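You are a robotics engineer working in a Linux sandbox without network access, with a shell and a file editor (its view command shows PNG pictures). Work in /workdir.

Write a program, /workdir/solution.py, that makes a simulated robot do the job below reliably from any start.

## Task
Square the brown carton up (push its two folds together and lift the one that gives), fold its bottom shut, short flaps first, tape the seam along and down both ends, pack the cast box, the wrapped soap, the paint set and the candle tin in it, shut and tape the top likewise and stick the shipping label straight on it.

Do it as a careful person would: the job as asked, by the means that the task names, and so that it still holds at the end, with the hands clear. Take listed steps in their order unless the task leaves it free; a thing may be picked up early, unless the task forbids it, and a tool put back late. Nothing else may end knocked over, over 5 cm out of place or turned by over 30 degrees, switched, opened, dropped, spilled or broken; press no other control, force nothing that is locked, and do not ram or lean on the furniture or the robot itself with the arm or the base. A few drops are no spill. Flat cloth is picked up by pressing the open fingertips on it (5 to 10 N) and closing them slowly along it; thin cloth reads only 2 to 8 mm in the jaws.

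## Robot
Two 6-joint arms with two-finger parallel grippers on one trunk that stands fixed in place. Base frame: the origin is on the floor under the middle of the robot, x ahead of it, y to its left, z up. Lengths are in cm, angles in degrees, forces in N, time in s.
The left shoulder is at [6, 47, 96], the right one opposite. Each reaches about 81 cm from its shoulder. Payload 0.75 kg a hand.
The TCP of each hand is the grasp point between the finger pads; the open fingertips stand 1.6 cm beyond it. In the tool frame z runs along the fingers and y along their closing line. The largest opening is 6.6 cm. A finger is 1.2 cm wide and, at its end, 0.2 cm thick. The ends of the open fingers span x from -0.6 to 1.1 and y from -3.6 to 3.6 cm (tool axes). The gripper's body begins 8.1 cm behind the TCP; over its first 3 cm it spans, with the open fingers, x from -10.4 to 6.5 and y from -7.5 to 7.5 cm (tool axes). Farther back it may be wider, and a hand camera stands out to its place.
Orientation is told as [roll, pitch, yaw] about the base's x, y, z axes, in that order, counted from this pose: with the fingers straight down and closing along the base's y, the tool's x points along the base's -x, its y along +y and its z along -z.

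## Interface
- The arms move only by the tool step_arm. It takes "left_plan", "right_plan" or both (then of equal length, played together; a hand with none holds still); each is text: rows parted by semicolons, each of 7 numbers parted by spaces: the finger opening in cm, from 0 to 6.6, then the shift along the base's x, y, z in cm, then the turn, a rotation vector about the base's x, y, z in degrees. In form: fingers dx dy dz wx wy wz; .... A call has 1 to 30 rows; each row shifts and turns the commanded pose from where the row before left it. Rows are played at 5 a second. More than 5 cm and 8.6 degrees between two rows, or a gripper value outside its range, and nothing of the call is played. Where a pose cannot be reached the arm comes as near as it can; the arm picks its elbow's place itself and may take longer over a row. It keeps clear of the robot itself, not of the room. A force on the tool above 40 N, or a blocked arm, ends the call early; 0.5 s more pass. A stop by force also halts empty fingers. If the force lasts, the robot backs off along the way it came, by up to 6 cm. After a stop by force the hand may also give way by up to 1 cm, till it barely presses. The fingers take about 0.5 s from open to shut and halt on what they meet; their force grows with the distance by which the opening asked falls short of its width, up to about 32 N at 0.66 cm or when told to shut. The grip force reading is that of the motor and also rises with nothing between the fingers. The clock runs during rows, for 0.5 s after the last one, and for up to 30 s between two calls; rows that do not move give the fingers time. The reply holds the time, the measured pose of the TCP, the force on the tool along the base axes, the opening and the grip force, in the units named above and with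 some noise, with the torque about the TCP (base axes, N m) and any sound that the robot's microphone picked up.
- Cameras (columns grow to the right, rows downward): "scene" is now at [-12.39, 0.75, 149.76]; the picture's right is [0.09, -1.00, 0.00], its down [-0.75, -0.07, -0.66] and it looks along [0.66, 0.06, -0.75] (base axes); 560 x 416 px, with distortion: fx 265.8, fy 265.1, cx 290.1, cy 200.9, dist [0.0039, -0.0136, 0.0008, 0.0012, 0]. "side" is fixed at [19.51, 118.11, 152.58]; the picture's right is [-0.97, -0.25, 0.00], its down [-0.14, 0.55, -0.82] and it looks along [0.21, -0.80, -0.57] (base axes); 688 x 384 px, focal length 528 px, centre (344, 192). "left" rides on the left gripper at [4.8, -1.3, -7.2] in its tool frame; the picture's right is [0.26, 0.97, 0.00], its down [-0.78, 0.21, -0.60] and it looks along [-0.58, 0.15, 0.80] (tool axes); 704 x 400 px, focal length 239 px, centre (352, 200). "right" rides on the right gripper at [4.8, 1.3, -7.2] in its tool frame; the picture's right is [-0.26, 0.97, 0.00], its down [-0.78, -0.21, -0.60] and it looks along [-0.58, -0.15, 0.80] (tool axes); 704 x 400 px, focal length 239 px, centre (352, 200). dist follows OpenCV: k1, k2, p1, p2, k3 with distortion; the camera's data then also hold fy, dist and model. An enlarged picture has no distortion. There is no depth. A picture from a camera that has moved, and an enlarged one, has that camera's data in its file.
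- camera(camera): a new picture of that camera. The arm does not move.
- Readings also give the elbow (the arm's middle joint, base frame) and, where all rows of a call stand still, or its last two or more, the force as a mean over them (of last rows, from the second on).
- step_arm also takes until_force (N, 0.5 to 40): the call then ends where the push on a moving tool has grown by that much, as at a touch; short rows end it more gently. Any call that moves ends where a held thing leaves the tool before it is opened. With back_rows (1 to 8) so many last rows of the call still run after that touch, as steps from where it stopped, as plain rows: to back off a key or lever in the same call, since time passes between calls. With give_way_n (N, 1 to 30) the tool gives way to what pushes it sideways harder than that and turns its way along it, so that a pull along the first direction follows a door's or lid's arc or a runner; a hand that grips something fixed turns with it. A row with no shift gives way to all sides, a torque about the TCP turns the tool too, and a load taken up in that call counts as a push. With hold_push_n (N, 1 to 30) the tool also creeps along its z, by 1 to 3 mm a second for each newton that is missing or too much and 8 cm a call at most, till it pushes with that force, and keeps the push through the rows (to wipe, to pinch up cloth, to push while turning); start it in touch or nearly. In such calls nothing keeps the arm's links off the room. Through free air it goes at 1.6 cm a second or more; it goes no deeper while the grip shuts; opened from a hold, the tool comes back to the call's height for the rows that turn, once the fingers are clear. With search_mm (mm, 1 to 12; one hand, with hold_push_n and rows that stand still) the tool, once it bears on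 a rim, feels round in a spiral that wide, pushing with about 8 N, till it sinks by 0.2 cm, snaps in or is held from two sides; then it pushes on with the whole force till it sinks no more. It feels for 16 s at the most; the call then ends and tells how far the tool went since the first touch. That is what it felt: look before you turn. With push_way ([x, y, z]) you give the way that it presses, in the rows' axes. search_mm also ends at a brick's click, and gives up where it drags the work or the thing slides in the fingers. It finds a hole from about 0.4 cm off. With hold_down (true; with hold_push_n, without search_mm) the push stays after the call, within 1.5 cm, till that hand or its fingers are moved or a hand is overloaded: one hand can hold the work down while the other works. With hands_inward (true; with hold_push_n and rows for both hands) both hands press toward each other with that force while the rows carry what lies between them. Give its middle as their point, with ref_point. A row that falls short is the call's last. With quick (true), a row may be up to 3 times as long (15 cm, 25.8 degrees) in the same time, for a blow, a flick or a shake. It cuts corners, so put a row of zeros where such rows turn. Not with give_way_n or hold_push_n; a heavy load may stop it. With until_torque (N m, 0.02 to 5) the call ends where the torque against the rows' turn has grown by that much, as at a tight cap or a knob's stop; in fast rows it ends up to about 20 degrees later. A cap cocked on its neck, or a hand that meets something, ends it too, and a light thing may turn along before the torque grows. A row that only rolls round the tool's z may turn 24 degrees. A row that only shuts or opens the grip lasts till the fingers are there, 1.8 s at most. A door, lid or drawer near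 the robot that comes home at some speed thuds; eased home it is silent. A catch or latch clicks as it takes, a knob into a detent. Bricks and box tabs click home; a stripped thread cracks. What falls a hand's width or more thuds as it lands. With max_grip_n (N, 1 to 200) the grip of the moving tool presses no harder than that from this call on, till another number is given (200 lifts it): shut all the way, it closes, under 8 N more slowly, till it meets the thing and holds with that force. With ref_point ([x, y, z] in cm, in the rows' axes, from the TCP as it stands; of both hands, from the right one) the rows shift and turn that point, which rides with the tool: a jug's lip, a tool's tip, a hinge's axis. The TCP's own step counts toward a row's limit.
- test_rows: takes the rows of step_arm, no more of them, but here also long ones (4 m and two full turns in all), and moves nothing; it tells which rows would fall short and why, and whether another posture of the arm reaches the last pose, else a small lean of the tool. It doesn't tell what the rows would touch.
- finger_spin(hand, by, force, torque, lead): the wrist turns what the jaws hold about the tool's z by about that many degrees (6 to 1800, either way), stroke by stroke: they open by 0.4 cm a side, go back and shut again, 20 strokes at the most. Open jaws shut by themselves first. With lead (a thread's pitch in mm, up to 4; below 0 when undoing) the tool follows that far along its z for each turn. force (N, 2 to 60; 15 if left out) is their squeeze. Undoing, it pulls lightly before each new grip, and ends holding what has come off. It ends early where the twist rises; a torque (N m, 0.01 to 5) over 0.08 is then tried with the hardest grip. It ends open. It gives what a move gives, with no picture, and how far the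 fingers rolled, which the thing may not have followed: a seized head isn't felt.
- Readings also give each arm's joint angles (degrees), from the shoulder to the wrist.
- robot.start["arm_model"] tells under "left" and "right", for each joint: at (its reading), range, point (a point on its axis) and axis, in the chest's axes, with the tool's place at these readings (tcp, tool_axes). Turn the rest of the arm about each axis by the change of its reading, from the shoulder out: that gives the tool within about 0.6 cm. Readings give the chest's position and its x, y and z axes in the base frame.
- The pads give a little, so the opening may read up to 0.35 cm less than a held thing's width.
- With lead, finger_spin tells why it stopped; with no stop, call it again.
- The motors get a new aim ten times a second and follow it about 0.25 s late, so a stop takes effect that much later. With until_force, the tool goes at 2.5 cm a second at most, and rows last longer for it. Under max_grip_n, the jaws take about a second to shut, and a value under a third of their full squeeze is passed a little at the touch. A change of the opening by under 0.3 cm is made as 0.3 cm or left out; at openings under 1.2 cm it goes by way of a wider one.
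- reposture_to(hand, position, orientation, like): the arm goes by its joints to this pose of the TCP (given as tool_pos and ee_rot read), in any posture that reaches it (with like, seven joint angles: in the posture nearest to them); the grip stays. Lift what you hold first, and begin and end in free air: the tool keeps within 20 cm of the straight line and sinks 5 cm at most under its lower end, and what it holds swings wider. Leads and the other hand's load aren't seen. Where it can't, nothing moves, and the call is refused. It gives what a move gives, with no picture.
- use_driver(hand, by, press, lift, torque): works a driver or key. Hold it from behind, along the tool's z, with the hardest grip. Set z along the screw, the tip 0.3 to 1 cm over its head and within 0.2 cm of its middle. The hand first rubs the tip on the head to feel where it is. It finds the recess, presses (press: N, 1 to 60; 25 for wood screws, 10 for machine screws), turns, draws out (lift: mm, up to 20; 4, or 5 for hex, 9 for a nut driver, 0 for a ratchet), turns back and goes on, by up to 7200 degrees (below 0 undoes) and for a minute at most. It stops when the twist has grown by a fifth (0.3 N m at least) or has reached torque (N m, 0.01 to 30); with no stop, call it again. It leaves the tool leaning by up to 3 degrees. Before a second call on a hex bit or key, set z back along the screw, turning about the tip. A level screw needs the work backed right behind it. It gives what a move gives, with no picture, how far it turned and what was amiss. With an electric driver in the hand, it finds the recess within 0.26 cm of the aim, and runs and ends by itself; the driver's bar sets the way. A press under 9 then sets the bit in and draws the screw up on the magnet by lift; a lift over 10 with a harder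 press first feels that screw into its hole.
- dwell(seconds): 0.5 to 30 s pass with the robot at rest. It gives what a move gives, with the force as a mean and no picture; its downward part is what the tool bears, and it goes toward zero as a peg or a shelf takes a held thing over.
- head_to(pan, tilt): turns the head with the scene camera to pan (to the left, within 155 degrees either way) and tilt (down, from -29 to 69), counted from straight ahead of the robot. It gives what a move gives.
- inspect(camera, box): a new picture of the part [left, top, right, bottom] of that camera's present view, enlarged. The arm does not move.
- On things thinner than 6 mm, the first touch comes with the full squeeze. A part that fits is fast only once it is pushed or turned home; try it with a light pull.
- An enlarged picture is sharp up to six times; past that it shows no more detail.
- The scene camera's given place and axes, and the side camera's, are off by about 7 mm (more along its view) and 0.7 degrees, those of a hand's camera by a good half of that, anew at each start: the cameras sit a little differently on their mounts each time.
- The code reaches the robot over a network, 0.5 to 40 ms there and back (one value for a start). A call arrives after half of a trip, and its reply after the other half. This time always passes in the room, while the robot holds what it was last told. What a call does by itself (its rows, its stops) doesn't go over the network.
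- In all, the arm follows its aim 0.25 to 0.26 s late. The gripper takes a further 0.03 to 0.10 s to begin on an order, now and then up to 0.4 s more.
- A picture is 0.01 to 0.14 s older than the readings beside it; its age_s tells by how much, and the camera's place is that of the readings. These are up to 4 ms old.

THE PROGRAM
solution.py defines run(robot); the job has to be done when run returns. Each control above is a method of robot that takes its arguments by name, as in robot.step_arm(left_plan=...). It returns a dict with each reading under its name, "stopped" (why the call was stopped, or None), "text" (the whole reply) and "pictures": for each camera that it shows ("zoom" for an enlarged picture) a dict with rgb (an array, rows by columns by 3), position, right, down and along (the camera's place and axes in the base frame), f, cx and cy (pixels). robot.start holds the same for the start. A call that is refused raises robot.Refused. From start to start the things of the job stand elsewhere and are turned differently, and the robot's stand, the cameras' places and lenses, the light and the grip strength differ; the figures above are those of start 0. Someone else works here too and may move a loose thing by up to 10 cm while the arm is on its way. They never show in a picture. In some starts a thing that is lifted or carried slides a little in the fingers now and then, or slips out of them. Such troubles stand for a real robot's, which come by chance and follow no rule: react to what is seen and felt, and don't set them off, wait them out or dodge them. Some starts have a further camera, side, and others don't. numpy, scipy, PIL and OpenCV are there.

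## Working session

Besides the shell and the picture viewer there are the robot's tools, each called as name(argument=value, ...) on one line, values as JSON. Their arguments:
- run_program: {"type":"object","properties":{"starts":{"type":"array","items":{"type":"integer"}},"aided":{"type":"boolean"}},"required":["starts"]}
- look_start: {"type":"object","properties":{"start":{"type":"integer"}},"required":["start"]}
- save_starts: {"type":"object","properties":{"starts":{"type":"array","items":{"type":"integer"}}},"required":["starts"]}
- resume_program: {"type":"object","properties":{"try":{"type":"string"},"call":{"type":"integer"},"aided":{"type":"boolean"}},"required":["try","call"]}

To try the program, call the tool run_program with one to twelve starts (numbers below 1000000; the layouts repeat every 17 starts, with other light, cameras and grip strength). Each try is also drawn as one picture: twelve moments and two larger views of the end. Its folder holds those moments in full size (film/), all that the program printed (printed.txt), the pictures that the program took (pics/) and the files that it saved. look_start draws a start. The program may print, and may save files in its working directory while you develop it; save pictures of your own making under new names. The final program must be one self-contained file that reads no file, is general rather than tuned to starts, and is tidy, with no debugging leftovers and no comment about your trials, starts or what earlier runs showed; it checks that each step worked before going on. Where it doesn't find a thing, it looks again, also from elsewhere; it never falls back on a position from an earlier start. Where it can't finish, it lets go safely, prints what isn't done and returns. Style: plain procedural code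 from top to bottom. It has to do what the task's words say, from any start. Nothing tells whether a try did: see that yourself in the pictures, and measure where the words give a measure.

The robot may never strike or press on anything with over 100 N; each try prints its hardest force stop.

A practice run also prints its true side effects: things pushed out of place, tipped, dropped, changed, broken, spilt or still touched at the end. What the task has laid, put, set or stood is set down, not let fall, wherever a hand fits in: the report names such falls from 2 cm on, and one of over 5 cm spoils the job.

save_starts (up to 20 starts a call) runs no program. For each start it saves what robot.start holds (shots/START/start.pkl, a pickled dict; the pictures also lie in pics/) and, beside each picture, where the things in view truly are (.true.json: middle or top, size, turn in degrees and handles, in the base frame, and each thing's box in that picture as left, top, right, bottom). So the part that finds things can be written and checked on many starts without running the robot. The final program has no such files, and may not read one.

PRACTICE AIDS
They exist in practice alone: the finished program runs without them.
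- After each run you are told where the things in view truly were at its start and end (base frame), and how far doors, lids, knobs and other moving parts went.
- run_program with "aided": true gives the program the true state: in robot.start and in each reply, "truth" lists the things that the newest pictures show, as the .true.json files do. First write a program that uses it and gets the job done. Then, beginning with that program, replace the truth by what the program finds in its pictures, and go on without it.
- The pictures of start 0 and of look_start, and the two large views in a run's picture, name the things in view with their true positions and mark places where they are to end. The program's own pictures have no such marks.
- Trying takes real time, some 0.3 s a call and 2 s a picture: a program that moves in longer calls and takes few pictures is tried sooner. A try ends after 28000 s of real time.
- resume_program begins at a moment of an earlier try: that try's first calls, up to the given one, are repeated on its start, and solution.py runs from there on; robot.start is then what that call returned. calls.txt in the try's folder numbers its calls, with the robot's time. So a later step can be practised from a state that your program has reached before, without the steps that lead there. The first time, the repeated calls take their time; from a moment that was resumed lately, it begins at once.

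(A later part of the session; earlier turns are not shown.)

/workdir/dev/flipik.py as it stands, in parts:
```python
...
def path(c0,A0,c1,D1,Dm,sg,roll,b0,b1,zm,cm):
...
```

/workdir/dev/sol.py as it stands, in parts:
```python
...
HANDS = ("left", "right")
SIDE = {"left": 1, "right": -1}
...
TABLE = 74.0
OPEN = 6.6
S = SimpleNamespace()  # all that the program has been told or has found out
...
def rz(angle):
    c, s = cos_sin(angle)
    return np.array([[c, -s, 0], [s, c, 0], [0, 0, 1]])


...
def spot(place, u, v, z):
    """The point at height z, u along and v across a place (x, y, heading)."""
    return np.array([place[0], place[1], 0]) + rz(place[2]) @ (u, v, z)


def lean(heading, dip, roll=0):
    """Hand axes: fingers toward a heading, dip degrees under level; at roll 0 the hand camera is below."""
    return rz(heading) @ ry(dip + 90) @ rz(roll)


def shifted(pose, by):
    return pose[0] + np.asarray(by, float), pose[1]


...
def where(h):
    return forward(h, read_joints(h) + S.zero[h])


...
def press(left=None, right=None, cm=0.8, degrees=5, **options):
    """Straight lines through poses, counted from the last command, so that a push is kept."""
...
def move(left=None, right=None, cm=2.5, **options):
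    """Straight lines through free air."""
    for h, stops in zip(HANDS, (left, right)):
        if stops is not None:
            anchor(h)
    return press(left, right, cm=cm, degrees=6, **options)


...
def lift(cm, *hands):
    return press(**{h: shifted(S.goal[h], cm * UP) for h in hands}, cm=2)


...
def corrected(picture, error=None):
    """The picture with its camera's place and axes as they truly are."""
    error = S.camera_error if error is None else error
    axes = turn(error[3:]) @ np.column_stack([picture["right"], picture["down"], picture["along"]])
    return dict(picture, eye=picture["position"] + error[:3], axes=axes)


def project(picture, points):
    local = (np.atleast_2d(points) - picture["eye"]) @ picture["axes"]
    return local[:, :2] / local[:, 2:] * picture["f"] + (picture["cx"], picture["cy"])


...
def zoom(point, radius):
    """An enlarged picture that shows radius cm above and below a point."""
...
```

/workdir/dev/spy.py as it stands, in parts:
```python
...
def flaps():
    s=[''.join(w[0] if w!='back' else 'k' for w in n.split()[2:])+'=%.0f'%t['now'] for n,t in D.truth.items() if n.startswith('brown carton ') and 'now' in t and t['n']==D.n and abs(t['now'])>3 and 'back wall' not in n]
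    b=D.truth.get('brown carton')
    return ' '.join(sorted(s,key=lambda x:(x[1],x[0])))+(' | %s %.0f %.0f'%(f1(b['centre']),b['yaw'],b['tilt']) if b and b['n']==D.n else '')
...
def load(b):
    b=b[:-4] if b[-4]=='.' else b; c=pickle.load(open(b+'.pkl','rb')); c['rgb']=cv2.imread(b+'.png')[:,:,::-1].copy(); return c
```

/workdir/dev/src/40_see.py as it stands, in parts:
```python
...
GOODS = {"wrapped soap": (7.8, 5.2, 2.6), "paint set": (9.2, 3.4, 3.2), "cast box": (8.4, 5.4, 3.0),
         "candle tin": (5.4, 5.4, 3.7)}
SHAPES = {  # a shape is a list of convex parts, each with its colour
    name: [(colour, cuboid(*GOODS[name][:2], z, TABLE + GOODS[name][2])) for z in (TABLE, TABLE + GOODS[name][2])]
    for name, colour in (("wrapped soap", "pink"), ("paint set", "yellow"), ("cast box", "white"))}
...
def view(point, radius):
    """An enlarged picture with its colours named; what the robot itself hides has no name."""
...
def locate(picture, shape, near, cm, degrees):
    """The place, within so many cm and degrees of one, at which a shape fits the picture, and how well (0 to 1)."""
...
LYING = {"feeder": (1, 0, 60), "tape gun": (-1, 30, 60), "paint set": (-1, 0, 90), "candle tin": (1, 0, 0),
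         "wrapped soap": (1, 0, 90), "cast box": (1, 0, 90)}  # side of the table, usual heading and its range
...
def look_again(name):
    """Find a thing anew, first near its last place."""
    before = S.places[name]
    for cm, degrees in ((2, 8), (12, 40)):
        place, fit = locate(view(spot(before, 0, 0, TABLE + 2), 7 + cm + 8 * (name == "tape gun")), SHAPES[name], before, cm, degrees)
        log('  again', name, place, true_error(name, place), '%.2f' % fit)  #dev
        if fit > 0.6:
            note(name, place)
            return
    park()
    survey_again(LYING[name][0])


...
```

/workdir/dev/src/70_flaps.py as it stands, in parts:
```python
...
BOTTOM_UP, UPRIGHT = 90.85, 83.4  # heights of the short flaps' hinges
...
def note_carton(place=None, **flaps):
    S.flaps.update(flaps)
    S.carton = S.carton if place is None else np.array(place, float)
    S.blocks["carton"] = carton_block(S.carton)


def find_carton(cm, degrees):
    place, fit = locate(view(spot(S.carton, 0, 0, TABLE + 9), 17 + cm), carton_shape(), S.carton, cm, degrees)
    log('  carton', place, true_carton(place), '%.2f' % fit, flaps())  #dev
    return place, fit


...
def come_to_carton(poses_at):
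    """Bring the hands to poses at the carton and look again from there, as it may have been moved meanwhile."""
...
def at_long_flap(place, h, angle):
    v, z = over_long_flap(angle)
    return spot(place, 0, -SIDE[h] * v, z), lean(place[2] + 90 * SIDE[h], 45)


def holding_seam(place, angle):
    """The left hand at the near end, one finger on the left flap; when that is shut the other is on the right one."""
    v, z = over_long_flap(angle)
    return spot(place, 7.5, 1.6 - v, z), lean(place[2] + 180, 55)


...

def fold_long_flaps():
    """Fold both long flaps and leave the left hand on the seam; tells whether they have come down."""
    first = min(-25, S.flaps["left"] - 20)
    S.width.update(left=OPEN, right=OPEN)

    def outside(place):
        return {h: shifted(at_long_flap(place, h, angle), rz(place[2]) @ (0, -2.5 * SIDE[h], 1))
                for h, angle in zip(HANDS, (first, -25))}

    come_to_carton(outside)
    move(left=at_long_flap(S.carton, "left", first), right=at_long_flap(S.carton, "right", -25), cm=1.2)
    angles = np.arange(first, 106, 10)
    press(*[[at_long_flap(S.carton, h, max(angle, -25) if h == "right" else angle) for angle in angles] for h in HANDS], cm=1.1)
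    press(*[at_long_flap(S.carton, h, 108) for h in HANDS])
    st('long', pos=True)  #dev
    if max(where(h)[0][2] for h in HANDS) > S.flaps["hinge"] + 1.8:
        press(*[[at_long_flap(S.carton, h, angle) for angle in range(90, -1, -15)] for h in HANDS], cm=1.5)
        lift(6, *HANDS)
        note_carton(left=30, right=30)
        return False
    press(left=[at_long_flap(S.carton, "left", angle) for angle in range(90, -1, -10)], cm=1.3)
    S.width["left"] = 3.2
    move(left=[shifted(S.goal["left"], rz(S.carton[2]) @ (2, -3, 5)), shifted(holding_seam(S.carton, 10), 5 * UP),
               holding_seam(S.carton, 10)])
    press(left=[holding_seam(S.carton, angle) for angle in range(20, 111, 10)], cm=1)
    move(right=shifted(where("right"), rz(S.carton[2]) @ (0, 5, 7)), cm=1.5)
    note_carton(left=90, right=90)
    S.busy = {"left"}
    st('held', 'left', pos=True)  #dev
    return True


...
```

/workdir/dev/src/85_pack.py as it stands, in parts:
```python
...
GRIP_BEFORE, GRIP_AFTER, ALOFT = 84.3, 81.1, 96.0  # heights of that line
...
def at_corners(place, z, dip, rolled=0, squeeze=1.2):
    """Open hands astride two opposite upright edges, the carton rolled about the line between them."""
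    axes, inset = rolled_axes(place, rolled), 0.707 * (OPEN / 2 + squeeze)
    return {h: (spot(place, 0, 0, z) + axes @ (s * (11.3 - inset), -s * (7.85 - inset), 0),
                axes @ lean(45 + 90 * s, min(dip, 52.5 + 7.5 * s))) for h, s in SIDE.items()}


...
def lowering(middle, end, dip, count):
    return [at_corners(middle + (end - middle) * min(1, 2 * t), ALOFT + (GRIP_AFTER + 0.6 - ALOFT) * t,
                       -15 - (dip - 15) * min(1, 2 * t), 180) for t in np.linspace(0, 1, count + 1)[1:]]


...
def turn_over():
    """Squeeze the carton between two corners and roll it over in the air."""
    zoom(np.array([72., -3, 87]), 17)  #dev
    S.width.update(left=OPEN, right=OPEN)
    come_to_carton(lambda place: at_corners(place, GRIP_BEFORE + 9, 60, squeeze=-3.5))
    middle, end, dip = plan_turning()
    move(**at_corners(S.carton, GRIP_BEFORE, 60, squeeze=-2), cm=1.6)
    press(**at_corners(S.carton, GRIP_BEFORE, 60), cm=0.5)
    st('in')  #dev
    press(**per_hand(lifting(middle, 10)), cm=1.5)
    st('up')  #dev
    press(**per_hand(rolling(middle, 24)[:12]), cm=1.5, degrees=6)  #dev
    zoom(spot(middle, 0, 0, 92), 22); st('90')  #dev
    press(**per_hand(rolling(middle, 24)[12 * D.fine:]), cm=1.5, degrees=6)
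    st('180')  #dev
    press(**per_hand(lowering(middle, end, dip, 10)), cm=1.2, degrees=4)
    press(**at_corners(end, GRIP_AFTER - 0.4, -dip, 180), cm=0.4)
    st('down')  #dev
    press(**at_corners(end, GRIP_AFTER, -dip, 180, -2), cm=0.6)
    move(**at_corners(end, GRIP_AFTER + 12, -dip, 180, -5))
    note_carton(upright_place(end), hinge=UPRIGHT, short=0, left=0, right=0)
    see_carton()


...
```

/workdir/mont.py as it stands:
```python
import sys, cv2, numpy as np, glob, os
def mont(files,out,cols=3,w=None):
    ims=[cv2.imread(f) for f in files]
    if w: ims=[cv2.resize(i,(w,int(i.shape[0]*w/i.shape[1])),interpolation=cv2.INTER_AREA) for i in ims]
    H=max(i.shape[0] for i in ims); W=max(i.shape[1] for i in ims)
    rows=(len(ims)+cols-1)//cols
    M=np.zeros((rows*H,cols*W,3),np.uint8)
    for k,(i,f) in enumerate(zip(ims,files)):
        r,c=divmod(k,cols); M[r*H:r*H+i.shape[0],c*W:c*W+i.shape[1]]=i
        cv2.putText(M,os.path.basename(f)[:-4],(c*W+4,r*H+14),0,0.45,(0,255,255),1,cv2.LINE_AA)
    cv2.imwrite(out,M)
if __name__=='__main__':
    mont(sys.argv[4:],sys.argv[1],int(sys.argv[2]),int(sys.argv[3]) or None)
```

resume_program(try="078_start147", call=145, aided=true)

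```text
start 147: the program ran to its end; ended at 697 s after 159 calls; force stops 1, the hardest at 42 N; side effects: order carton right top is still touched; order gun is still touched; order carton front top is still touched; picture: runs/079_start147/film.png
truly, at the start (base frame, cm): brown carton middle [36.7, 6.3, 74.2], turned -86.0 degrees; cast box middle [25.5, 25.1, 75.5], turned -113.0 degrees; brown carton inside top [32.5, 6.0, 81.8], turned -86.0 degrees; wrapped soap middle [35.7, 46.4, 75.3], turned -97.0 degrees; paint set middle [23.5, -31.2, 75.6], turned -77.0 degrees; candle tin middle [42.9, 34.3, 75.8], turned 36.0 degrees; shipping label middle [55.2, 29.6, 81.5], turned -72.0 degrees; brown carton front bottom flap middle [28.1, 5.6, 74.2], turned to 0.0 degrees (shut 90.0, open 0.0); brown carton left bottom flap middle [28.2, 9.2, 74.8], turned to 0.0 degrees (shut 90.0, open 0.0); brown carton back bottom flap middle [29.2, -9.3, 75.1], turned to 0.0 degrees (shut 90.0, open 0.0); brown carton left wall middle [36.4, 9.8, 74.8], turned to 2.0 degrees (shut 90.0, open 0.0); brown carton back wall middle [37.8, -8.6, 75.1], turned to 178.0 degrees (shut 90.0, open 0.0); brown carton front top flap middle [45.3, 7.0, 74.2], turned to 0.0 degrees (shut 90.0, open 0.0); brown carton left top flap middle [44.6, 10.5, 74.8], turned to 0.0 degrees (shut 90.0, open 0.0); brown carton back top flap middle [46.4, -8.0, 75.1], turned to 0.0 degrees (shut 90.0, open 0.0); label feeder middle [57.6, 30.4, 77.7], turned -72.0 degrees
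truly, at the end (base frame, cm): brown carton middle [32.5, -3.9, 79.0], turned -179.0 degrees; cast box middle [29.4, 1.0, 76.2], turned -88.0 degrees; brown carton inside top [32.4, 3.8, 74.8], turned -179.0 degrees; wrapped soap middle [35.5, 0.3, 76.0], turned 91.0 degrees; paint set middle [31.0, 1.2, 79.1], turned -91.0 degrees; candle tin middle [34.2, 8.0, 76.4], turned -53.0 degrees; shipping label middle [55.2, 29.6, 81.5], turned -72.0 degrees; brown carton right wall middle [21.2, 3.6, 79.0], turned to 90.1 degrees (shut 90.0, open 0.0); brown carton front top flap middle [32.5, -4.0, 87.6], turned to -1.7 degrees (shut 90.0, open 0.0); red tape gun middle [54.3, -11.3, 99.2], turned 123.0 degrees; brown carton right bottom flap middle [25.0, 3.7, 74.6], turned to 89.7 degrees (shut 90.0, open 0.0); brown carton front bottom flap middle [32.4, 0.0, 74.2], turned to 89.8 degrees (shut 90.0, open 0.0); brown carton back top flap middle [32.3, 10.4, 87.5], turned to 17.0 degrees (shut 90.0, open 0.0); brown carton back wall middle [32.3, 11.5, 79.0], turned to 89.9 degrees (shut 90.0, open 0.0); brown carton back bottom flap middle [32.3, 7.7, 74.2], turned to 89.8 degrees (shut 90.0, open 0.0); brown carton left top flap middle [39.8, 4.0, 83.0], turned to 97.1 degrees (shut 90.0, open 0.0)
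truly, parts that move: brown carton front bottom flap turns from 90 (shut) to 0 (open) degrees: 0 at the start, 0 to 91 on the way, 89.8 at the end; brown carton left bottom flap turns from 90 (shut) to 0 (open) degrees: 0 at the start, 0 to 97.8 on the way, 89.8 at the end; brown carton back bottom flap turns from 90 (shut) to 0 (open) degrees: 0 at the start, 0 to 90 on the way, 89.8 at the end; brown carton left wall turns from 90 (shut) to 0 (open) degrees: 2 at the start, 2 to 91.1 on the way, 90.1 at the end; brown carton back wall turns from 90 (shut) to 0 (open) degrees: 178 at the start, 88.9 to 178 on the way, 89.9 at the end; brown carton front top flap turns from 90 (shut) to 0 (open) degrees: 0 at the start, -8.2 to 2.1 on the way, -1.7 at the end; brown carton left top flap turns from 90 (shut) to 0 (open) degrees: 0 at the start, -2.8 to 166.5 on the way, 97.1 at the end; brown carton back top flap turns from 90 (shut) to 0 (open) degrees: 0 at the start, -117.2 to 75.4 on the way, 17 at the end
```

```bash
cd /workdir; ./lg "^[0-9]* (\|rip'\]\|  carton" 150 | sed 's/; the commanded pose.*//' | head -90; ls runs/079_start147/my | grep png | tr '\n' ' '
```

```text
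#### runs/079_start147
145 == 7 flip  t=332 wall=0
148   chose [ 37.5  -6.  120. ] room 2.0
148   chose (array([ 37.5,  -6. , 120. ]), 48) room 2.0
150 in l e(-0.7,0.9,-0.2) F(-14,27,13) r e(1.2,-1.7,-0.4) F(1,-19,5) fbf=91 kbf=90 lbf=98 rbf=101 lw=91 rw=91 | (32.7,-11.2,86.4) -18 90
151 up l e(1.0,1.5,-1.1) F(-6,22,0) r e(0.9,-1.0,-0.3) F(1,-17,2) fbf=91 kbf=90 lbf=98 rbf=101 lw=91 rw=91 | (31.7,-9.9,98.1) -57 92
153 90 l e(1.8,1.4,-0.5) F(8,14,-3) r e(0.5,-0.9,-0.7) F(5,-16,-6) lbf=96 rbf=100 lw=91 rw=91 | (40.0,-10.8,101.5) -97 142
154 180 l e(1.5,1.6,-1.2) F(-3,21,-1) r e(0.7,-1.0,-0.1) F(-6,-21,1) lbf=96 rbf=99 lw=91 rw=91 | (43.6,-11.2,93.4) -134 92
156   ! turn_over<drive row 3 (right hand): F passed its limit at 42 N (the readings 
156 down l e(0.0,0.0,0.0) F(-0,2,4) r e(0.0,0.0,0.0) F(0,-4,3) fbf=91 lbf=96 rbf=97 lw=90 rw=90 | (43.1,-11.1,79.0) -135 90
160 == 8 pack  t=369 wall=55
160   chose [ 37.8   -5.7  226.36] room 1.3
164 pinched r e(-0.0,-0.2,-0.2) F(0,1,5) w0.2 fbf=91 lbf=96 rbf=97 lw=90 rw=90 | (43.0,-10.9,79.0) -133 90
169 spread l e(-0.0,0.1,0.6) F(-4,6,7) w0.0 fbf=91 kbf=90 lbf=95 rbf=96 ktf=-117 rw=90 | (42.7,-10.6,79.0) -133 90
174   chose [ 37.8   -5.52 226.93] room 1.3
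176   again cast box [25.94 24.94 66.59] err [ 0.44 -0.16 -0.41] 0.93
179 holds l e(-0.0,-0.0,-0.0) F(-1,2,2) w5.4 fbf=91 kbf=90 lbf=95 rbf=96 ktf=-59 lw=90 rw=90 | (42.8,-10.7,79.0) -133 90
180   chose [ 34.5  -1.5 190. ] room 2.0
184 pinched r e(-0.0,-0.1,-0.2) F(2,2,2) w0.2 fbf=91 lbf=95 rbf=95 lw=90 rw=90 | (42.8,-10.8,79.0) -133 90
189   chose [ 34.24  -1.7  191.06] room 2.0
193 set l e(0.1,-0.0,0.2) F(-1,2,12) w5.4 fbf=90 kbf=90 lbf=95 rbf=90 lw=90 rw=90 | (35.1,-9.3,79.0) -169 90
196 cast [ 2.44  2.39 76.2 ] 7 kbf=90 lbf=95 ktf=-59 lw=90 rw=90 | (35.1,-9.3,79.0) -169 90
196   chose [ 34.24  -1.7  191.06] room 2.0
199   again candle tin [43.37 34.15 -1.48] err [ 0.47 -0.15 -0.  ] 0.79
203 holds l e(-0.1,0.0,-0.1) F(2,-0,6) w5.3 fbf=90 kbf=90 lbf=95 ktf=-59 lw=90 | (35.1,-9.3,79.0) -169 90
204   chose [ 34.24  -1.7  191.06] room 2.0
209 set l e(-0.4,0.6,0.1) F(-1,-1,10) w5.3 fbf=90 kbf=90 lbf=90 rbf=90 ktf=-59 lw=90 rw=90 | (35.3,-8.6,79.0) -166 90
212 cast [ 2.5   2.46 76.2 ] 6 cand [-2.26 -4.35 76.5 ] 6 kbf=90 lbf=90 ktf=-59 lw=90 rw=90 | (35.0,-8.4,79.0) -167 90
212   chose [ 34.24  -1.7  191.06] room 2.0
214   again wrapped soap [36.15 46.13 82.75] err [ 0.45 -0.27 -0.25] 0.99
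217 holds l e(-0.1,0.1,-0.2) F(0,-0,6) w5.2 kbf=90 ktf=-59 | (35.0,-8.4,79.0) -167 90
218   chose [ 34.24  -1.7  191.06] room 2.0
222 set l e(-0.2,0.2,0.7) F(-4,3,13) w5.2 fbf=90 kbf=90 lbf=90 rbf=90 lw=90 rw=90 | (35.2,-8.5,79.0) -167 90
225 wrap [-3.49  3.63 76.  ] 8 cast [ 3.22  2.49 76.2 ] 7 cand [-2.26 -4.35 76.5 ] 6 kbf=90 lbf=90 ktf=-59 lw=90 rw=90 | (35.2,-8.4,79.0) -167 90
225   chose [ 34.24  -1.7  191.06] room 2.0
227   again paint set [ 23.78 -31.05 -76.21] err [0.28 0.15 0.79] 0.66
230 holds r e(-0.2,-0.0,-0.2) F(2,1,5) w3.5 fbf=90 kbf=90 lbf=90 ktf=-59 lw=90 rw=90 | (35.2,-8.4,79.0) -167 90
231   chose [ 34.24  -1.7  191.06] room 2.0
235 set r e(-0.2,-0.5,0.1) F(1,2,4) w3.4 fbf=90 kbf=90 lbf=90 rbf=90 ktf=-59 rw=90 | (35.2,-8.4,79.0) -167 90
238 wrap [-3.42  3.51 76.  ] 8 cast [ 3.22  2.49 76.2 ] 7 pain [ 1.58  2.05 79.1 ] 7 cand [-2.28 -4.45 76.5 ] 6 fbf=90 kbf=90 rbf=90 ktf=-59 lw=90 rw=
238 == 9 place2  t=546 wall=308
238   chose [ 34.5  -3.  160. ] room 1.7
242 pinched r e(-0.1,-0.2,-0.2) F(2,4,9) w0.2 fbf=90 lbf=90 rbf=90 ktf=-59 lw=90 rw=90 | (35.4,-9.1,79.0) -167 90
247   chose [ 34.28  -2.94 164.  ] room 1.4
247 == 10 fold2  t=569 wall=345
251 130 l e(0.3,0.1,0.4) F(6,-4,4) r e(-0.4,0.0,0.4) F(-8,-7,4) fbf=90 kbf=90 lbf=90 rbf=90 ltf=127 rtf=123 lw=90 rw=90 | (31.4,-10.3,79.0) 165 90
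254   ! crease_short_flaps<fold_shut row 1 (right hand): the held thing left the tool; the comman 
255 creased l e(-0.0,-0.0,-0.0) F(-1,1,-0) w1.1 r e(0.0,-0.0,0.0) F(-1,-2,0) w1.1 fbf=90 kbf=90 lbf=90 rbf=90 ltf=166 rtf=165 lw=90 rw=90 | (31.4,-10.
264 long l(34.8,-1.5,83.2) e(0.0,-0.1,0.4) F(1,-3,6) r(34.0,-4.4,83.2) e(0.2,0.2,0.4) F(-2,-5,13) fbf=90 kbf=90 lbf=90 ktf=75 ltf=97 rtf=97 lw=90 | (3
268 held l(27.4,-0.3,83.3) e(0.3,0.5,0.7) F(2,1,5) w3.2 fbf=90 kbf=90 rbf=90 ftf=-6 ktf=17 ltf=97 rtf=102 rw=90 | (33.6,-3.5,78.9) 174 84
268 == 11 tape2  t=625 wall=424
271   again tape gun [ 44.05 -38.5   26.72] err [ 0.15  0.3  -0.28] 0.96
273   again tape gun [ 44.05 -38.5   26.18] err [ 0.15  0.3  -0.82] 0.93
276 gun r e(-0.3,0.1,-0.2) F(1,-1,5) w2.2 fbf=90 kbf=90 rbf=90 ftf=-6 ktf=17 ltf=97 rw=90 | (33.6,-3.5,78.9) 174 84
277 lifted true (-24.7,39.6,0.1) -kin (-0.4,-1.0,0.4) dR (-1,-2,1) T-0.08 C (0.1,7.0,10.0) s
281 pre true (-15.0,9.5,-5.4) -kin (0.1,0.9,-0.4) dR (-1,-2,2) T0.06 C (0.1,7.0,10.0) s
286 pre true (-16.1,10.5,-5.6) -kin (-0.1,1.2,-0.6) dR (-2,-3,3) T-0.14 C (-1.9,6.7,17.0) 
291 pre true (-15.4,12.4,-5.8) -kin (-0.1,1.2,-0.6) dR (2,-4,3) T-0.16 C (-1.9,6.7,17.0) 
296 pre true (-16.4,10.1,-5.7) -kin (0.1,2.0,-0.6) dR (-3,-5,3) T-0.11 C (-1.9,6.7,17.0) 
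301 pre true (-15.4,14.0,-5.9) -kin (-0.1,1.9,-0.7) dR (-5,-4,3) T-0.15 C (-1.9,6.7,17.0) 
304 FAILED Trouble('the tape does not stick to the carton') fbf=90 kbf=90 rbf=90 ktf=17 ltf=97 rw=90 | (32.5,-3.9,79.0) -179 90 
146_z_turn_over-drive.png 148_z_view-find_carton.png 153_z_turn_over-drive.png 160_z_view-find_carton.png 162_z_view-find_carton.png 174_z_view-find_carton.png 176_z_view-look_again.png 182_z_view-find_carton.png 189_z_view-find_carton.png 191_z_view-find_carton.png 196_z_pack-drive.png 199_z_view-look_again.png 207_z_view-find_carton.png 212_z_pack-drive.png 214_z_view-look_again.png 220_z_view-find_carton.png 225_z_pack-drive.png 227_z_view-look_again.png 233_z_view-find_carton.png 238_z_pack-drive.png 240_z_view-find_carton.png 247_z_view-find_carton.png 249_z_view-find_carton.png 261_z_view-find_carton.png 271_z_view-look_again.png 273_z_view-look_again.png 
```

```bash
cd /workdir; d=runs/079_start147; python3 - <<'E'
import pickle,numpy as np
np.set_printoptions(precision=1,suppress=True)
for x in pickle.load(open('/workdir/runs/079_start147/hist.pkl','rb')):
    if 256<=x['n']<=268: r=x['r']; print(x['n'],x['name'],x['who'][:28],*[np.array(r[h+'_tool_pos']) for h in('left','right') if h+'_tool_pos' in r],' '.join(w for w in x['fl'].split() if not w.endswith('=90')))
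E
python3 mont.py v/a.png 3 560 $d/my/146*.png $d/my/238*.png $d/my/261*.png
```

```text
256 step_arm crease_short_flaps<fold_shut [24.4 -1.6 81.8] [43.  -4.3 81.2] ltf=128 rtf=122 | (31.4,-10.4,79.0) 164 90
257 step_arm crease_short_flaps<fold_shut [24.5 -1.7 95.3] [44.  -3.9 95.9] ktf=-59 ltf=98 rtf=97 | (31.4,-10.4,79.0) 164 90
258 step_arm travel<come_to_carton [24.5 -1.7 95.6] [ 27.1 -56.  107.8] ktf=-59 ltf=98 rtf=97 | (31.4,-10.4,79.0) 164 90
259 step_arm travel<come_to_carton [37.7 13.9 86.6] [ 26.9 -56.  107.8] ktf=-59 ltf=98 rtf=97 | (31.4,-10.4,79.0) 164 90
260 step_arm travel<come_to_carton [37.7 13.9 86.4] [ 29.1 -16.5  92.9] ktf=-59 ltf=98 rtf=97 | (31.4,-10.4,79.0) 164 90
261 inspect view<find_carton ktf=-59 ltf=98 rtf=97 | (31.4,-10.4,79.0) 164 90
262 step_arm fold_long_flaps<fold_shut [37.1 11.1 85. ] [ 30.  -13.7  90. ] ktf=-59 ltf=98 rtf=97 | (31.4,-10.4,79.0) 164 90
263 step_arm fold_long_flaps<fold_shut [34.  -0.6 85.2] [32.7 -4.6 84.8] ktf=67 ltf=97 rtf=97 | (33.4,-4.0,79.0) 166 90
264 step_arm fold_long_flaps<fold_shut [33.8 -0.5 84.1] [32.8 -4.5 84.8] ktf=75 ltf=97 rtf=97 | (33.4,-3.7,79.0) 166 90
265 step_arm fold_long_flaps<fold_shut [35.9  6.1 90.2] [32.8 -4.5 84.8] ktf=17 ltf=97 rtf=97 | (33.4,-3.7,79.0) 166 90
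266 step_arm fold_long_flaps<fold_shut [27.7  4.6 92.3] [32.8 -4.5 84.7] ktf=17 ltf=97 rtf=97 | (33.4,-3.7,79.0) 166 90
267 step_arm fold_long_flaps<fold_shut [26.4 -0.6 85.4] [32.6 -4.9 83.5] ftf=-8 ktf=17 ltf=97 rtf=99 | (33.6,-3.4,78.9) 174 85
268 step_arm fold_long_flaps<fold_shut [26.4 -0.5 85.3] [31.5 -9.6 90.5] ftf=-6 ktf=17 ltf=97 rtf=102 | (33.6,-3.5,78.9) 174 84
```

View /workdir/v/a.png

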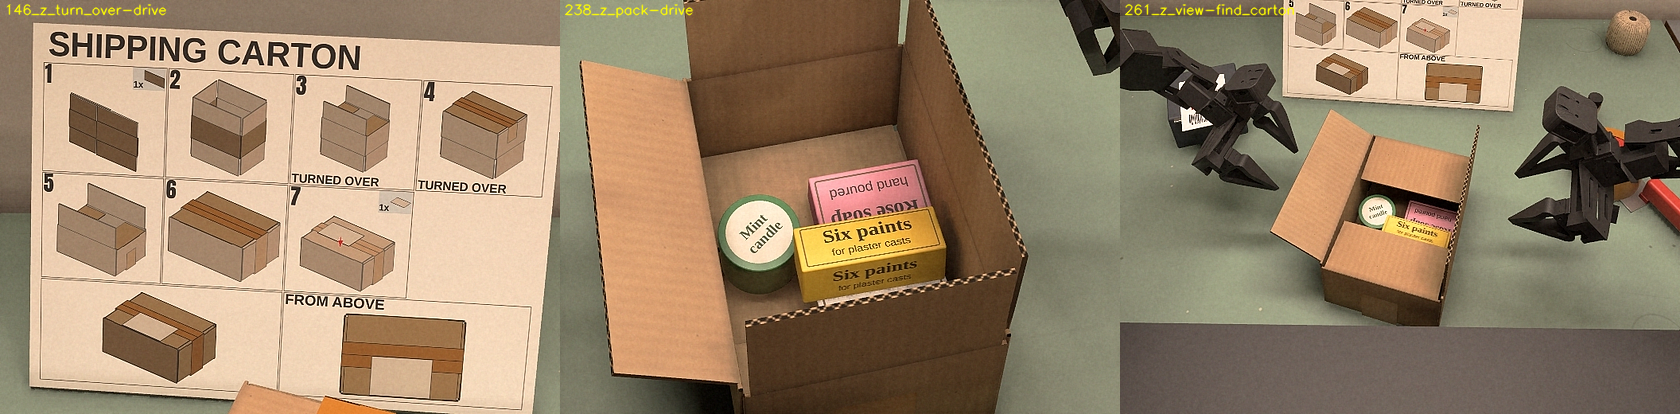

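```bash
cd /workdir
python3 - <<'E'
f='/workdir/dev/src/70_flaps.py'; s=open(f).read()
a=s.index('def fold_long_flaps'); b=s.index("    press(left=[at_long_flap(S.carton, \"left\", angle) for angle in range(90, -1, -10)]")
s=s[:a]+'''def fold_long_flaps():
    """Fold both long flaps and leave the left hand on the seam; tells whether they have come down."""
    def arc(h, first=-25):
        return [at_long_flap(S.carton, h, angle) for angle in (*range(first, 106, 10), 108)]

    def outside(place):
        return {h: shifted(at_long_flap(place, h, min(-25, S.flaps[h] - 20)), rz(place[2]) @ (0, -2.5 * SIDE[h], 1)) for h in HANDS}

    S.width.update(left=OPEN, right=OPEN)
    come_to_carton(outside)
    if S.flaps["hinge"] == UPRIGHT:  # the spread flap is too soft to stand against the other one
        move(left=bracing(S.carton), right=arc("right")[0], cm=1.2)
        press(right=arc("right"), cm=1.1)
        st('right', pos=True)  #dev
        press(left=arc("left", -45), cm=1.1)
    else:
        move(**{h: arc(h)[0] for h in HANDS}, cm=1.2)
        press(**{h: arc(h) for h in HANDS}, cm=1.1)
    st('long', pos=True)  #dev
    if max(abs(where(h)[0][2] - S.flaps["hinge"] - 0.9) for h in HANDS) > 0.9:
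        press(*[[at_long_flap(S.carton, h, angle) for angle in range(90, -1, -15)] for h in HANDS], cm=1.5)
        lift(6, *HANDS)
        note_carton(left=30, right=30)
        return False
'''+s[b:]
s=s.replace('''def holding_seam(''','''def bracing(place):
    return spot(place, 0, -8.4, UPRIGHT - 1), lean(place[2] + 90, 45)


def holding_seam(''')
s=s.replace('''    st('held', 'left', pos=True)  #dev
''','''    st('held', 'left', pos=True)  #dev
    find_carton(2, 6)  #dev
''')
open(f,'w').write(s)
f='/workdir/dev/src/85_pack.py'; s=open(f).read()
s=s.replace("    zoom(np.array([72., -3, 87]), 17)  #dev\n","")
s=s.replace("(GRIP_AFTER + 0.6 - ALOFT)","(GRIP_AFTER + 1.6 - ALOFT)").replace("press(**at_corners(end, GRIP_AFTER - 0.4, -dip, 180), cm=0.4)","press(**at_corners(end, GRIP_AFTER + 0.5, -dip, 180, 0.9), cm=0.3)")
s=s.replace("press(**at_corners(end, GRIP_AFTER, -dip, 180, -2), cm=0.6)","press(**at_corners(end, GRIP_AFTER - 0.2, -dip, 180, -2), cm=0.5)")
open(f,'w').write(s)
f='/workdir/dev/src/40_see.py'; s=open(f).read()
s=s.replace('''        place, fit = locate(view(spot(before, 0, 0, TABLE + 2), 7 + cm + 8 * (name == "tape gun")), SHAPES[name], before, cm, degrees)
''','''        picture = view(spot(before, 0, 0, TABLE + 2), cm + (7 if name in GOODS else 15))
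        place, fit = locate(picture, SHAPES[name], before, cm, min(degrees, LYING[name][2]))
''')
open(f,'w').write(s)
E
./build 079_start147 10
```

```text
try 079_start147 call 247
```

resume_program(try="079_start147", call=247, aided=true)

```text
start 147: the program ran to its end; ended at 788 s after 93 calls; force stops 1, the hardest at 42 N; side effects: none; picture: runs/080_start147/film.png
truly, at the start (base frame, cm): brown carton middle [36.7, 6.3, 74.2], turned -86.0 degrees; cast box middle [25.5, 25.1, 75.5], turned -113.0 degrees; brown carton inside top [32.5, 6.0, 81.8], turned -86.0 degrees; wrapped soap middle [35.7, 46.4, 75.3], turned -97.0 degrees; paint set middle [23.5, -31.2, 75.6], turned -77.0 degrees; candle tin middle [42.9, 34.3, 75.8], turned 36.0 degrees; shipping label middle [55.2, 29.6, 81.5], turned -72.0 degrees; brown carton front bottom flap middle [28.1, 5.6, 74.2], turned to 0.0 degrees (shut 90.0, open 0.0); brown carton left bottom flap middle [28.2, 9.2, 74.8], turned to 0.0 degrees (shut 90.0, open 0.0); brown carton back bottom flap middle [29.2, -9.3, 75.1], turned to 0.0 degrees (shut 90.0, open 0.0); brown carton left wall middle [36.4, 9.8, 74.8], turned to 2.0 degrees (shut 90.0, open 0.0); brown carton back wall middle [37.8, -8.6, 75.1], turned to 178.0 degrees (shut 90.0, open 0.0); brown carton front top flap middle [45.3, 7.0, 74.2], turned to 0.0 degrees (shut 90.0, open 0.0); brown carton left top flap middle [44.6, 10.5, 74.8], turned to 0.0 degrees (shut 90.0, open 0.0); brown carton back top flap middle [46.4, -8.0, 75.1], turned to 0.0 degrees (shut 90.0, open 0.0); label feeder middle [57.6, 30.4, 77.7], turned -72.0 degrees
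truly, at the end (base frame, cm): brown carton middle [33.1, -9.4, 79.0], turned 164.0 degrees; cast box middle [31.4, -3.4, 76.2], turned -102.0 degrees; wrapped soap middle [37.1, -6.2, 75.9], turned 75.0 degrees; paint set middle [33.1, -3.6, 79.1], turned -103.0 degrees; candle tin middle [38.1, 1.7, 76.4], turned -72.0 degrees; shipping label middle [35.2, 2.0, 84.0], turned -106.0 degrees; red tape gun middle [44.0, -39.6, 76.9], turned 31.0 degrees; candle jar middle [36.0, -80.5, 77.0], turned -90.0 degrees; candle jar middle [45.5, -80.5, 77.0], turned -90.0 degrees
truly, parts that move: brown carton front bottom flap turns from 90 (shut) to 0 (open) degrees: 0 at the start, 0 to 90.8 on the way, 90 at the end; brown carton left bottom flap turns from 90 (shut) to 0 (open) degrees: 0 at the start, 0 to 97.7 on the way, 89.7 at the end; brown carton back bottom flap turns from 90 (shut) to 0 (open) degrees: 0 at the start, 0 to 90.1 on the way, 90 at the end; brown carton left wall turns from 90 (shut) to 0 (open) degrees: 2 at the start, 2 to 91 on the way, 88.8 at the end; brown carton back wall turns from 90 (shut) to 0 (open) degrees: 178 at the start, 89 to 178 on the way, 91.2 at the end; brown carton front top flap turns from 90 (shut) to 0 (open) degrees: 0 at the start, -1.4 to 90.7 on the way, 90.1 at the end; brown carton left top flap turns from 90 (shut) to 0 (open) degrees: 0 at the start, -2.8 to 168.4 on the way, 97.6 at the end; brown carton back top flap turns from 90 (shut) to 0 (open) degrees: 0 at the start, -117.2 to 90.5 on the way, 90.3 at the end
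```

```bash
cd /workdir; ./lg "rip'\]" 165 | sed 's/; the commanded pose.*//; s/[fklr]bf=9[01] //g; s/[lrk]w=9[01] //g' | head -90; ls runs/080_start147/my | grep png | tr '\n' ' '
```

```text
#### runs/080_start147
247 == 10 fold2  t=569 wall=0
249   carton [ 34.36  -3.   163.31] [ 0.65 -0.15 -0.69] 0.65 ktf=-59 | (31.6,-10.2,79.0) 164 90
251 130 l e(0.3,0.0,0.5) F(5,-3,4) r e(-0.4,0.0,0.3) F(-10,-8,4) ltf=128 rtf=122 | (31.4,-10.3,79.0) 165 90
255 creased l e(0.2,0.0,0.5) F(7,-8,1) w3.0 r e(-0.3,0.1,-0.1) F(-9,-7,-0) w1.0 ltf=168 rtf=138 | (31.1,-10.1,79.0) 164 90
261   carton [ 33.64  -2.68 163.19] [ 0.43  0.07 -0.81] 0.89 ktf=-59 ltf=98 rtf=81 | (31.1,-10.1,79.0) 164 90
263 right l(37.1,5.6,82.4) e(0.5,0.5,-0.0) F(-2,9,2) r(34.2,-4.1,84.2) e(0.4,0.4,1.4) F(-1,-2,16) ftf=90 ktf=-28 ltf=98 rtf=90 lw=89 rw=89 | (31
264 long l(35.0,-1.6,84.2) e(0.3,-0.2,1.4) F(1,-2,14) r(34.2,-4.0,84.1) e(0.4,0.5,1.3) F(-1,-1,16) ftf=91 ktf=90 ltf=98 rtf=94 lw=89 rw=89 | (31
268 held l(27.1,-0.8,84.2) e(0.0,-0.0,1.5) F(-2,0,17) w3.2 ftf=91 ktf=90 ltf=99 rtf=95 lw=89 rw=89 | (31.9,-9.5,79.0) 164 90
269   carton [ 34.04  -2.14 163.87] [ 0.03  0.01 -0.13] 0.70 ftf=91 ktf=90 ltf=99 rtf=95 lw=89 rw=89 | (31.9,-9.5,79.0) 164 90
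269 == 11 tape2  t=629 wall=116
272   again tape gun [ 44.05 -38.5   27.23] err [0.15 0.3  0.23] 0.94
274   again tape gun [ 44.05 -38.5   26.57] err [ 0.15  0.3  -0.43] 0.93
277 gun r e(-0.1,0.0,-0.1) F(-2,-0,2) w2.2 ftf=91 ktf=90 ltf=99 rtf=95 rw=89 | (31.9,-9.5,79.0) 164 90
278 lifted true (-29.4,28.8,-0.5) -kin (0.2,-0.8,-0.1) dR (-1,-1,2) T-0.04 C (-0.3,0.8,-0.0) s
281 pre true (-15.1,-0.8,-5.1) -kin (0.1,-0.5,-0.2) dR (4,0,1) T0.06 C (-0.3,0.7,-0.0) s
282 (-8.5,-0.9,-4.9,-8,-6,0) true (-12.5,0.4,-6.6) -kin (-1.9,0.1,-0.7) dR (-2,-1,7) T0.79 C (-0.3,0.7,-0.0) r
283 (-8.5,-0.9,1,-8,-6,0) true (-12.6,-0.2,-0.9) -kin (-2.1,0.2,-0.8) dR (-2,-1,8) T0.73 C (-0.3,0.7,-0.0) rr
284 (-10.3,-0.7,2.3,-4,-10,0) true (-11.7,-0.5,1.0) -kin (-0.5,-0.3,-0.6) dR (3,-0,3) T-0.01 C (-0.3,0.7,-0.0) 
285 (-9.5,-0.5,2.2,2,-12,0) true (-9.7,0.1,1.4) -kin (0.1,0.2,-0.5) dR (-3,-1,1) T-0.15 C (-0.3,0.7,-0.0) 
286 (-9.3,-0.5,0.1,6,-12,0) true (-9.7,0.1,1.3) -kin (0.2,0.8,-0.5) dR (-1,-3,1) T-0.25 C (-0.3,0.7,-0.0) sr
287 (-4,-0.6,0.1,8,-12,0) true (-4.9,-0.4,1.4) -kin (0.0,0.5,-0.4) dR (-1,-2,1) T-0.02 C (-0.3,0.7,-0.0) srrr
290 (3,-0.9,0.1,10,-12,0) true (2.3,-0.6,1.5) -kin (0.3,0.5,-0.4) dR (-1,-2,0) T-0.00 C (-0.3,0.7,-0.0) rr
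291 (10.5,-0.9,0.1,10,-12,0) true (9.6,-0.3,1.4) -kin (0.2,0.8,-0.5) dR (-3,-2,1) T0.03 C (-0.3,0.7,-0.0) rrr
293 pinned l e(-0.1,-0.3,1.5) F(0,1,16) ftf=91 ktf=90 ltf=99 rtf=94 lw=89 | (31.9,-9.6,79.0) 164 90
294 (11.5,-0.9,0.1,12,-12,0) true (11.0,-0.4,1.3) -kin (0.1,0.5,-0.5) dR (-1,-2,1) T-0.31 C (-0.3,0.7,-0.0) 
295 (12.3,-1.1,1.2,40,-8,1) true (12.3,0.0,1.1) -kin (0.7,0.8,-0.7) dR (0,-2,-2) T-0.41 C (-0.3,0.7,-0.0) 
296 (13.2,-1.3,1,75,0,3) true (12.9,-0.3,1.1) -kin (0.2,0.9,-0.5) dR (-0,-2,-2) T-0.48 C (-0.3,0.7,-0.0) 
297 (12.8,-1.6,-1.4,75,0,3) true (12.4,-0.7,0.2) -kin (0.1,1.2,-0.3) dR (1,-3,-1) T-0.02 C (-0.3,0.7,-0.0) 
298 (10,-1.6,-1.4,75,0,3) true (12.0,-0.3,0.6) -kin (-0.0,2.0,0.3) dR (0,-6,1) T-0.05 C (0.8,0.4,1.0) 
299 (10,-1.6,-2.2,75,0,3) true (12.1,-0.2,0.6) -kin (-0.1,2.4,0.3) dR (0,-7,1) T-0.00 C (0.9,0.4,1.0) 
300 (14,-1.6,-2,72,0,3) true (14.5,0.4,-1.1) -kin (0.0,2.1,0.2) dR (1,-5,1) T-0.44 C (0.9,0.4,1.0) 
301 (15,-1,0.6,50,0,3) true (15.4,1.2,0.5) -kin (0.1,1.9,-0.1) dR (1,-5,0) T-0.23 C (0.9,0.4,1.0) 
302 (15,-1,6,40,0,0) true (15.9,0.8,5.6) -kin (0.5,2.1,-0.2) dR (0,-5,-0) T-0.30 C (0.9,0.4,1.0) 
305   ! travel<put_gun_back  ['heard: snap']
311   carton [ 35.28  -2.44 164.63] [ 0.1   0.07 -0.37] 0.96  | (33.2,-9.9,79.0) 165 90
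312 == 12 label  t=728 wall=348
314   again feeder [57.99 30.19 17.1 ] err [ 0.39 -0.21 -0.9 ] 0.62
317 label l e(0.1,0.2,0.2) F(-11,4,10) w0.1 ftf=90 ktf=90 ltf=98 rtf=90 lw=89 | (33.2,-9.9,79.0) 165 90
321 {'name': 'shipping label', 'centre': [35.4, 1.7, 93.2], 'size': [7.6, 11.4, 0.0], 'yaw': -104.0, 'tilt': 27, 'foot_top_z': [91.1, 95.4], 't': 746.8, 'n': 321} [3
325   carton [ 35.38  -2.52 164.63] [ 0.2  -0.01 -0.37] 0.74 ftf=90 ktf=90 ltf=98 rtf=90 lw=89 rw=89 | (33.2,-9.9,79.0) 165 90
328 {'name': 'shipping label', 'centre': [35.6, 1.2, 85.7], 'size': [7.6, 11.4, 0.0], 'yaw': -105.0, 'tilt': 16, 'foot_top_z': [84.0, 87.4], 't': 757.7, 'n': 328}
330 pressed r e(0.2,-0.1,1.3) F(-2,-2,20) w4.0 ftf=90 ktf=90 ltf=98 rtf=90 lw=89 rw=89 | (33.2,-9.9,79.0) 165 90
333 {'name': 'shipping label', 'centre': [35.2, 1.5, 84.1], 'size': [7.6, 11.4, 0.0], 'yaw': -105.0, 'tilt': 4, 'foot_top_z': [83.9, 84.3], 't': 766.1, 'n': 333}
339   carton [ 35.28  -1.94 164.25] [0.07 0.11 0.25] 0.91  | (33.1,-9.4,79.0) 164 90
340 {'name': 'shipping label', 'centre': [35.2, 2.0, 84.0], 'size': [7.6, 11.4, 0.0], 'yaw': -106.0, 'tilt': 0, 'foot_top_z': [83.9, 84.1], 't': 787.4, 'n': 340} [ 3
340 == END t=787 wall=481  | (33.1,-9.4,79.0) 164 90
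249_z_view-find_carton.png 261_z_view-find_carton.png 269_z_view-find_carton.png 272_z_view-look_again.png 274_z_view-look_again.png 311_z_view-find_carton.png 312_z_tape_seam-drive.png 314_z_view-look_again.png 321_z_stick_label-drive.png 325_z_view-find_carton.png 328_z_stick_label-drive.png 333_z_stick_label-drive.png 339_z_view-find_carton.png 340_z_stick_label-drive.png 
```

```bash
cd /workdir; d=runs/080_start147; python3 mont.py v/a.png 3 500 $d/my/269*.png $d/my/312*.png $d/my/314*.png $d/my/321*.png $d/my/328*.png $d/my/340*.png
```

```text
(no output)
```

View /workdir/v/a.png

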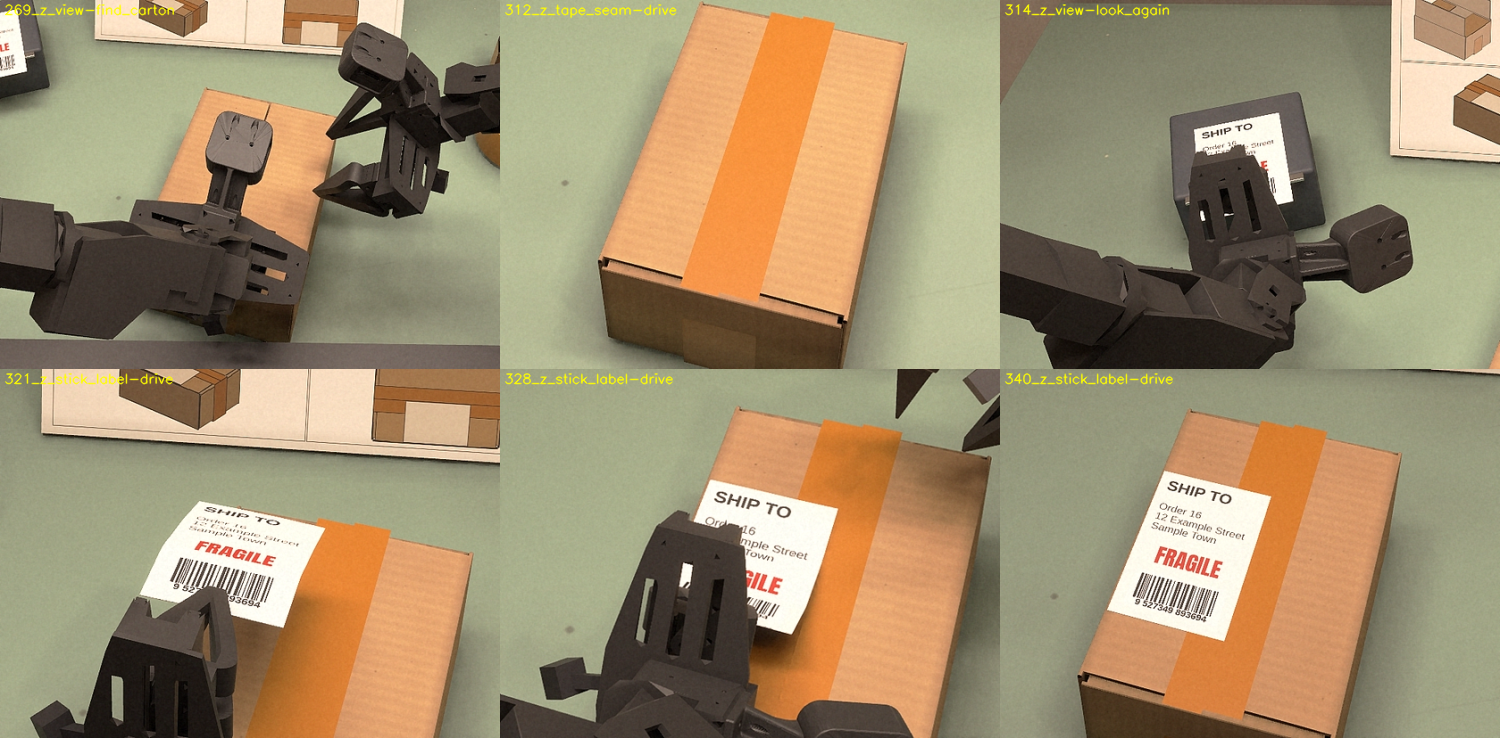

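```bash
cd /workdir; cat > /tmp/t1.py <<'E'
import sys; sys.path.insert(0,'/workdir/dev')
from world import *
np.set_printoptions(precision=2)
for f in ('078_start147/my/145_z_tape_seam-drive','077_start147/my/144_z_tape_seam-drive','080_start147/my/312_z_tape_seam-drive'):
    c=load('/workdir/runs/'+f); vars(S).update(c['S']); p=corrected(c); top=S.flaps['hinge']+0.55
    im=np.log(cv2.GaussianBlur(p['rgb'].astype(np.float32),(0,0),1.5)+4); t=im[...,0]-im[...,2]
    def m(u,vs,z):
        px=np.float32(project(p,np.array([spot(S.carton,u,v,z) for v in vs]))); return np.median(cv2.remap(t,px[None,:,0],px[None,:,1],cv2.INTER_LINEAR))
    mid=np.linspace(-1.5,1.5,15); out=np.r_[-6:-3.5:10j,3.5:6:10j]
    print(f[:3],'top',np.array([m(u,mid,top)-m(u,out,top) for u in np.arange(-10.5,11,1.5)]))
    print('  wall',np.array([m(11.3,mid,top-d)-m(11.3,out,top-d) for d in np.arange(0.5,9,0.5)]), p['rgb'][tuple(np.int32(project(p,spot(S.carton,11.3,5,top-3))[0][::-1]))])
E
python3 /tmp/t1.py
```

```text
078 top [0.86 0.77 0.76 0.75 0.74 0.72 0.7  0.7  0.69 0.67 0.65 0.63 0.61 0.6  0.58]
  wall [0.68 0.54 0.5  0.44 0.38 0.35 0.36 0.33 0.28 0.28 0.26 0.21 0.04 0.01 0.42 0.42 0.42] [78 56 34]
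077 top [ 0.91  0.79  0.77  0.76  0.75  0.75  0.72  0.58 -0.01 -0.   -0.01 -0.   -0.01 -0.    0.61]
  wall [ 0.11  0.02  0.   -0.01 -0.01 -0.03 -0.01  0.    0.01 -0.   -0.01  0.   -0.   -0.01  0.01  0.43  0.42] [71 49 27]
080 top [0.74 0.7  0.7  0.69 0.68 0.67 0.66 0.64 0.64 0.61 0.58 0.57 0.53 0.5  0.47]
  wall [ 0.03 -0.02 -0.01 -0.01 -0.   -0.03 -0.01 -0.01 -0.   -0.   -0.02 -0.01 -0.02 -0.03  0.12  0.37  0.38] [74 52 29]
```

```bash
cd /workdir; python3 - <<'E'
import cv2,numpy as np
o=[]
for f in ('078_start147/my/144_z_view-find_carton','080_start147/my/311_z_view-find_carton','079_start147/my/160_z_view-find_carton'):
    a=cv2.imread('runs/'+f+'.png')[170:390,150:400]; a=np.clip((a/255.)**0.6*330-40,0,255).astype(np.uint8); o.append(cv2.resize(a,None,fx=2,fy=2))
cv2.imwrite('v/a.png',np.hstack(o))
E
python3 -c "
from PIL import Image; print(Image.open('/workdir/runs/080_start147/film.png').size)"; ls runs/080_start147/film
```

```text
(1280, 1000)
00_331s.png
01_351s.png
02_390s.png
03_412s.png
04_461s.png
05_489s.png
06_545s.png
07_575s.png
08_638s.png
09_672s.png
10_753s.png
11_788s.png
```

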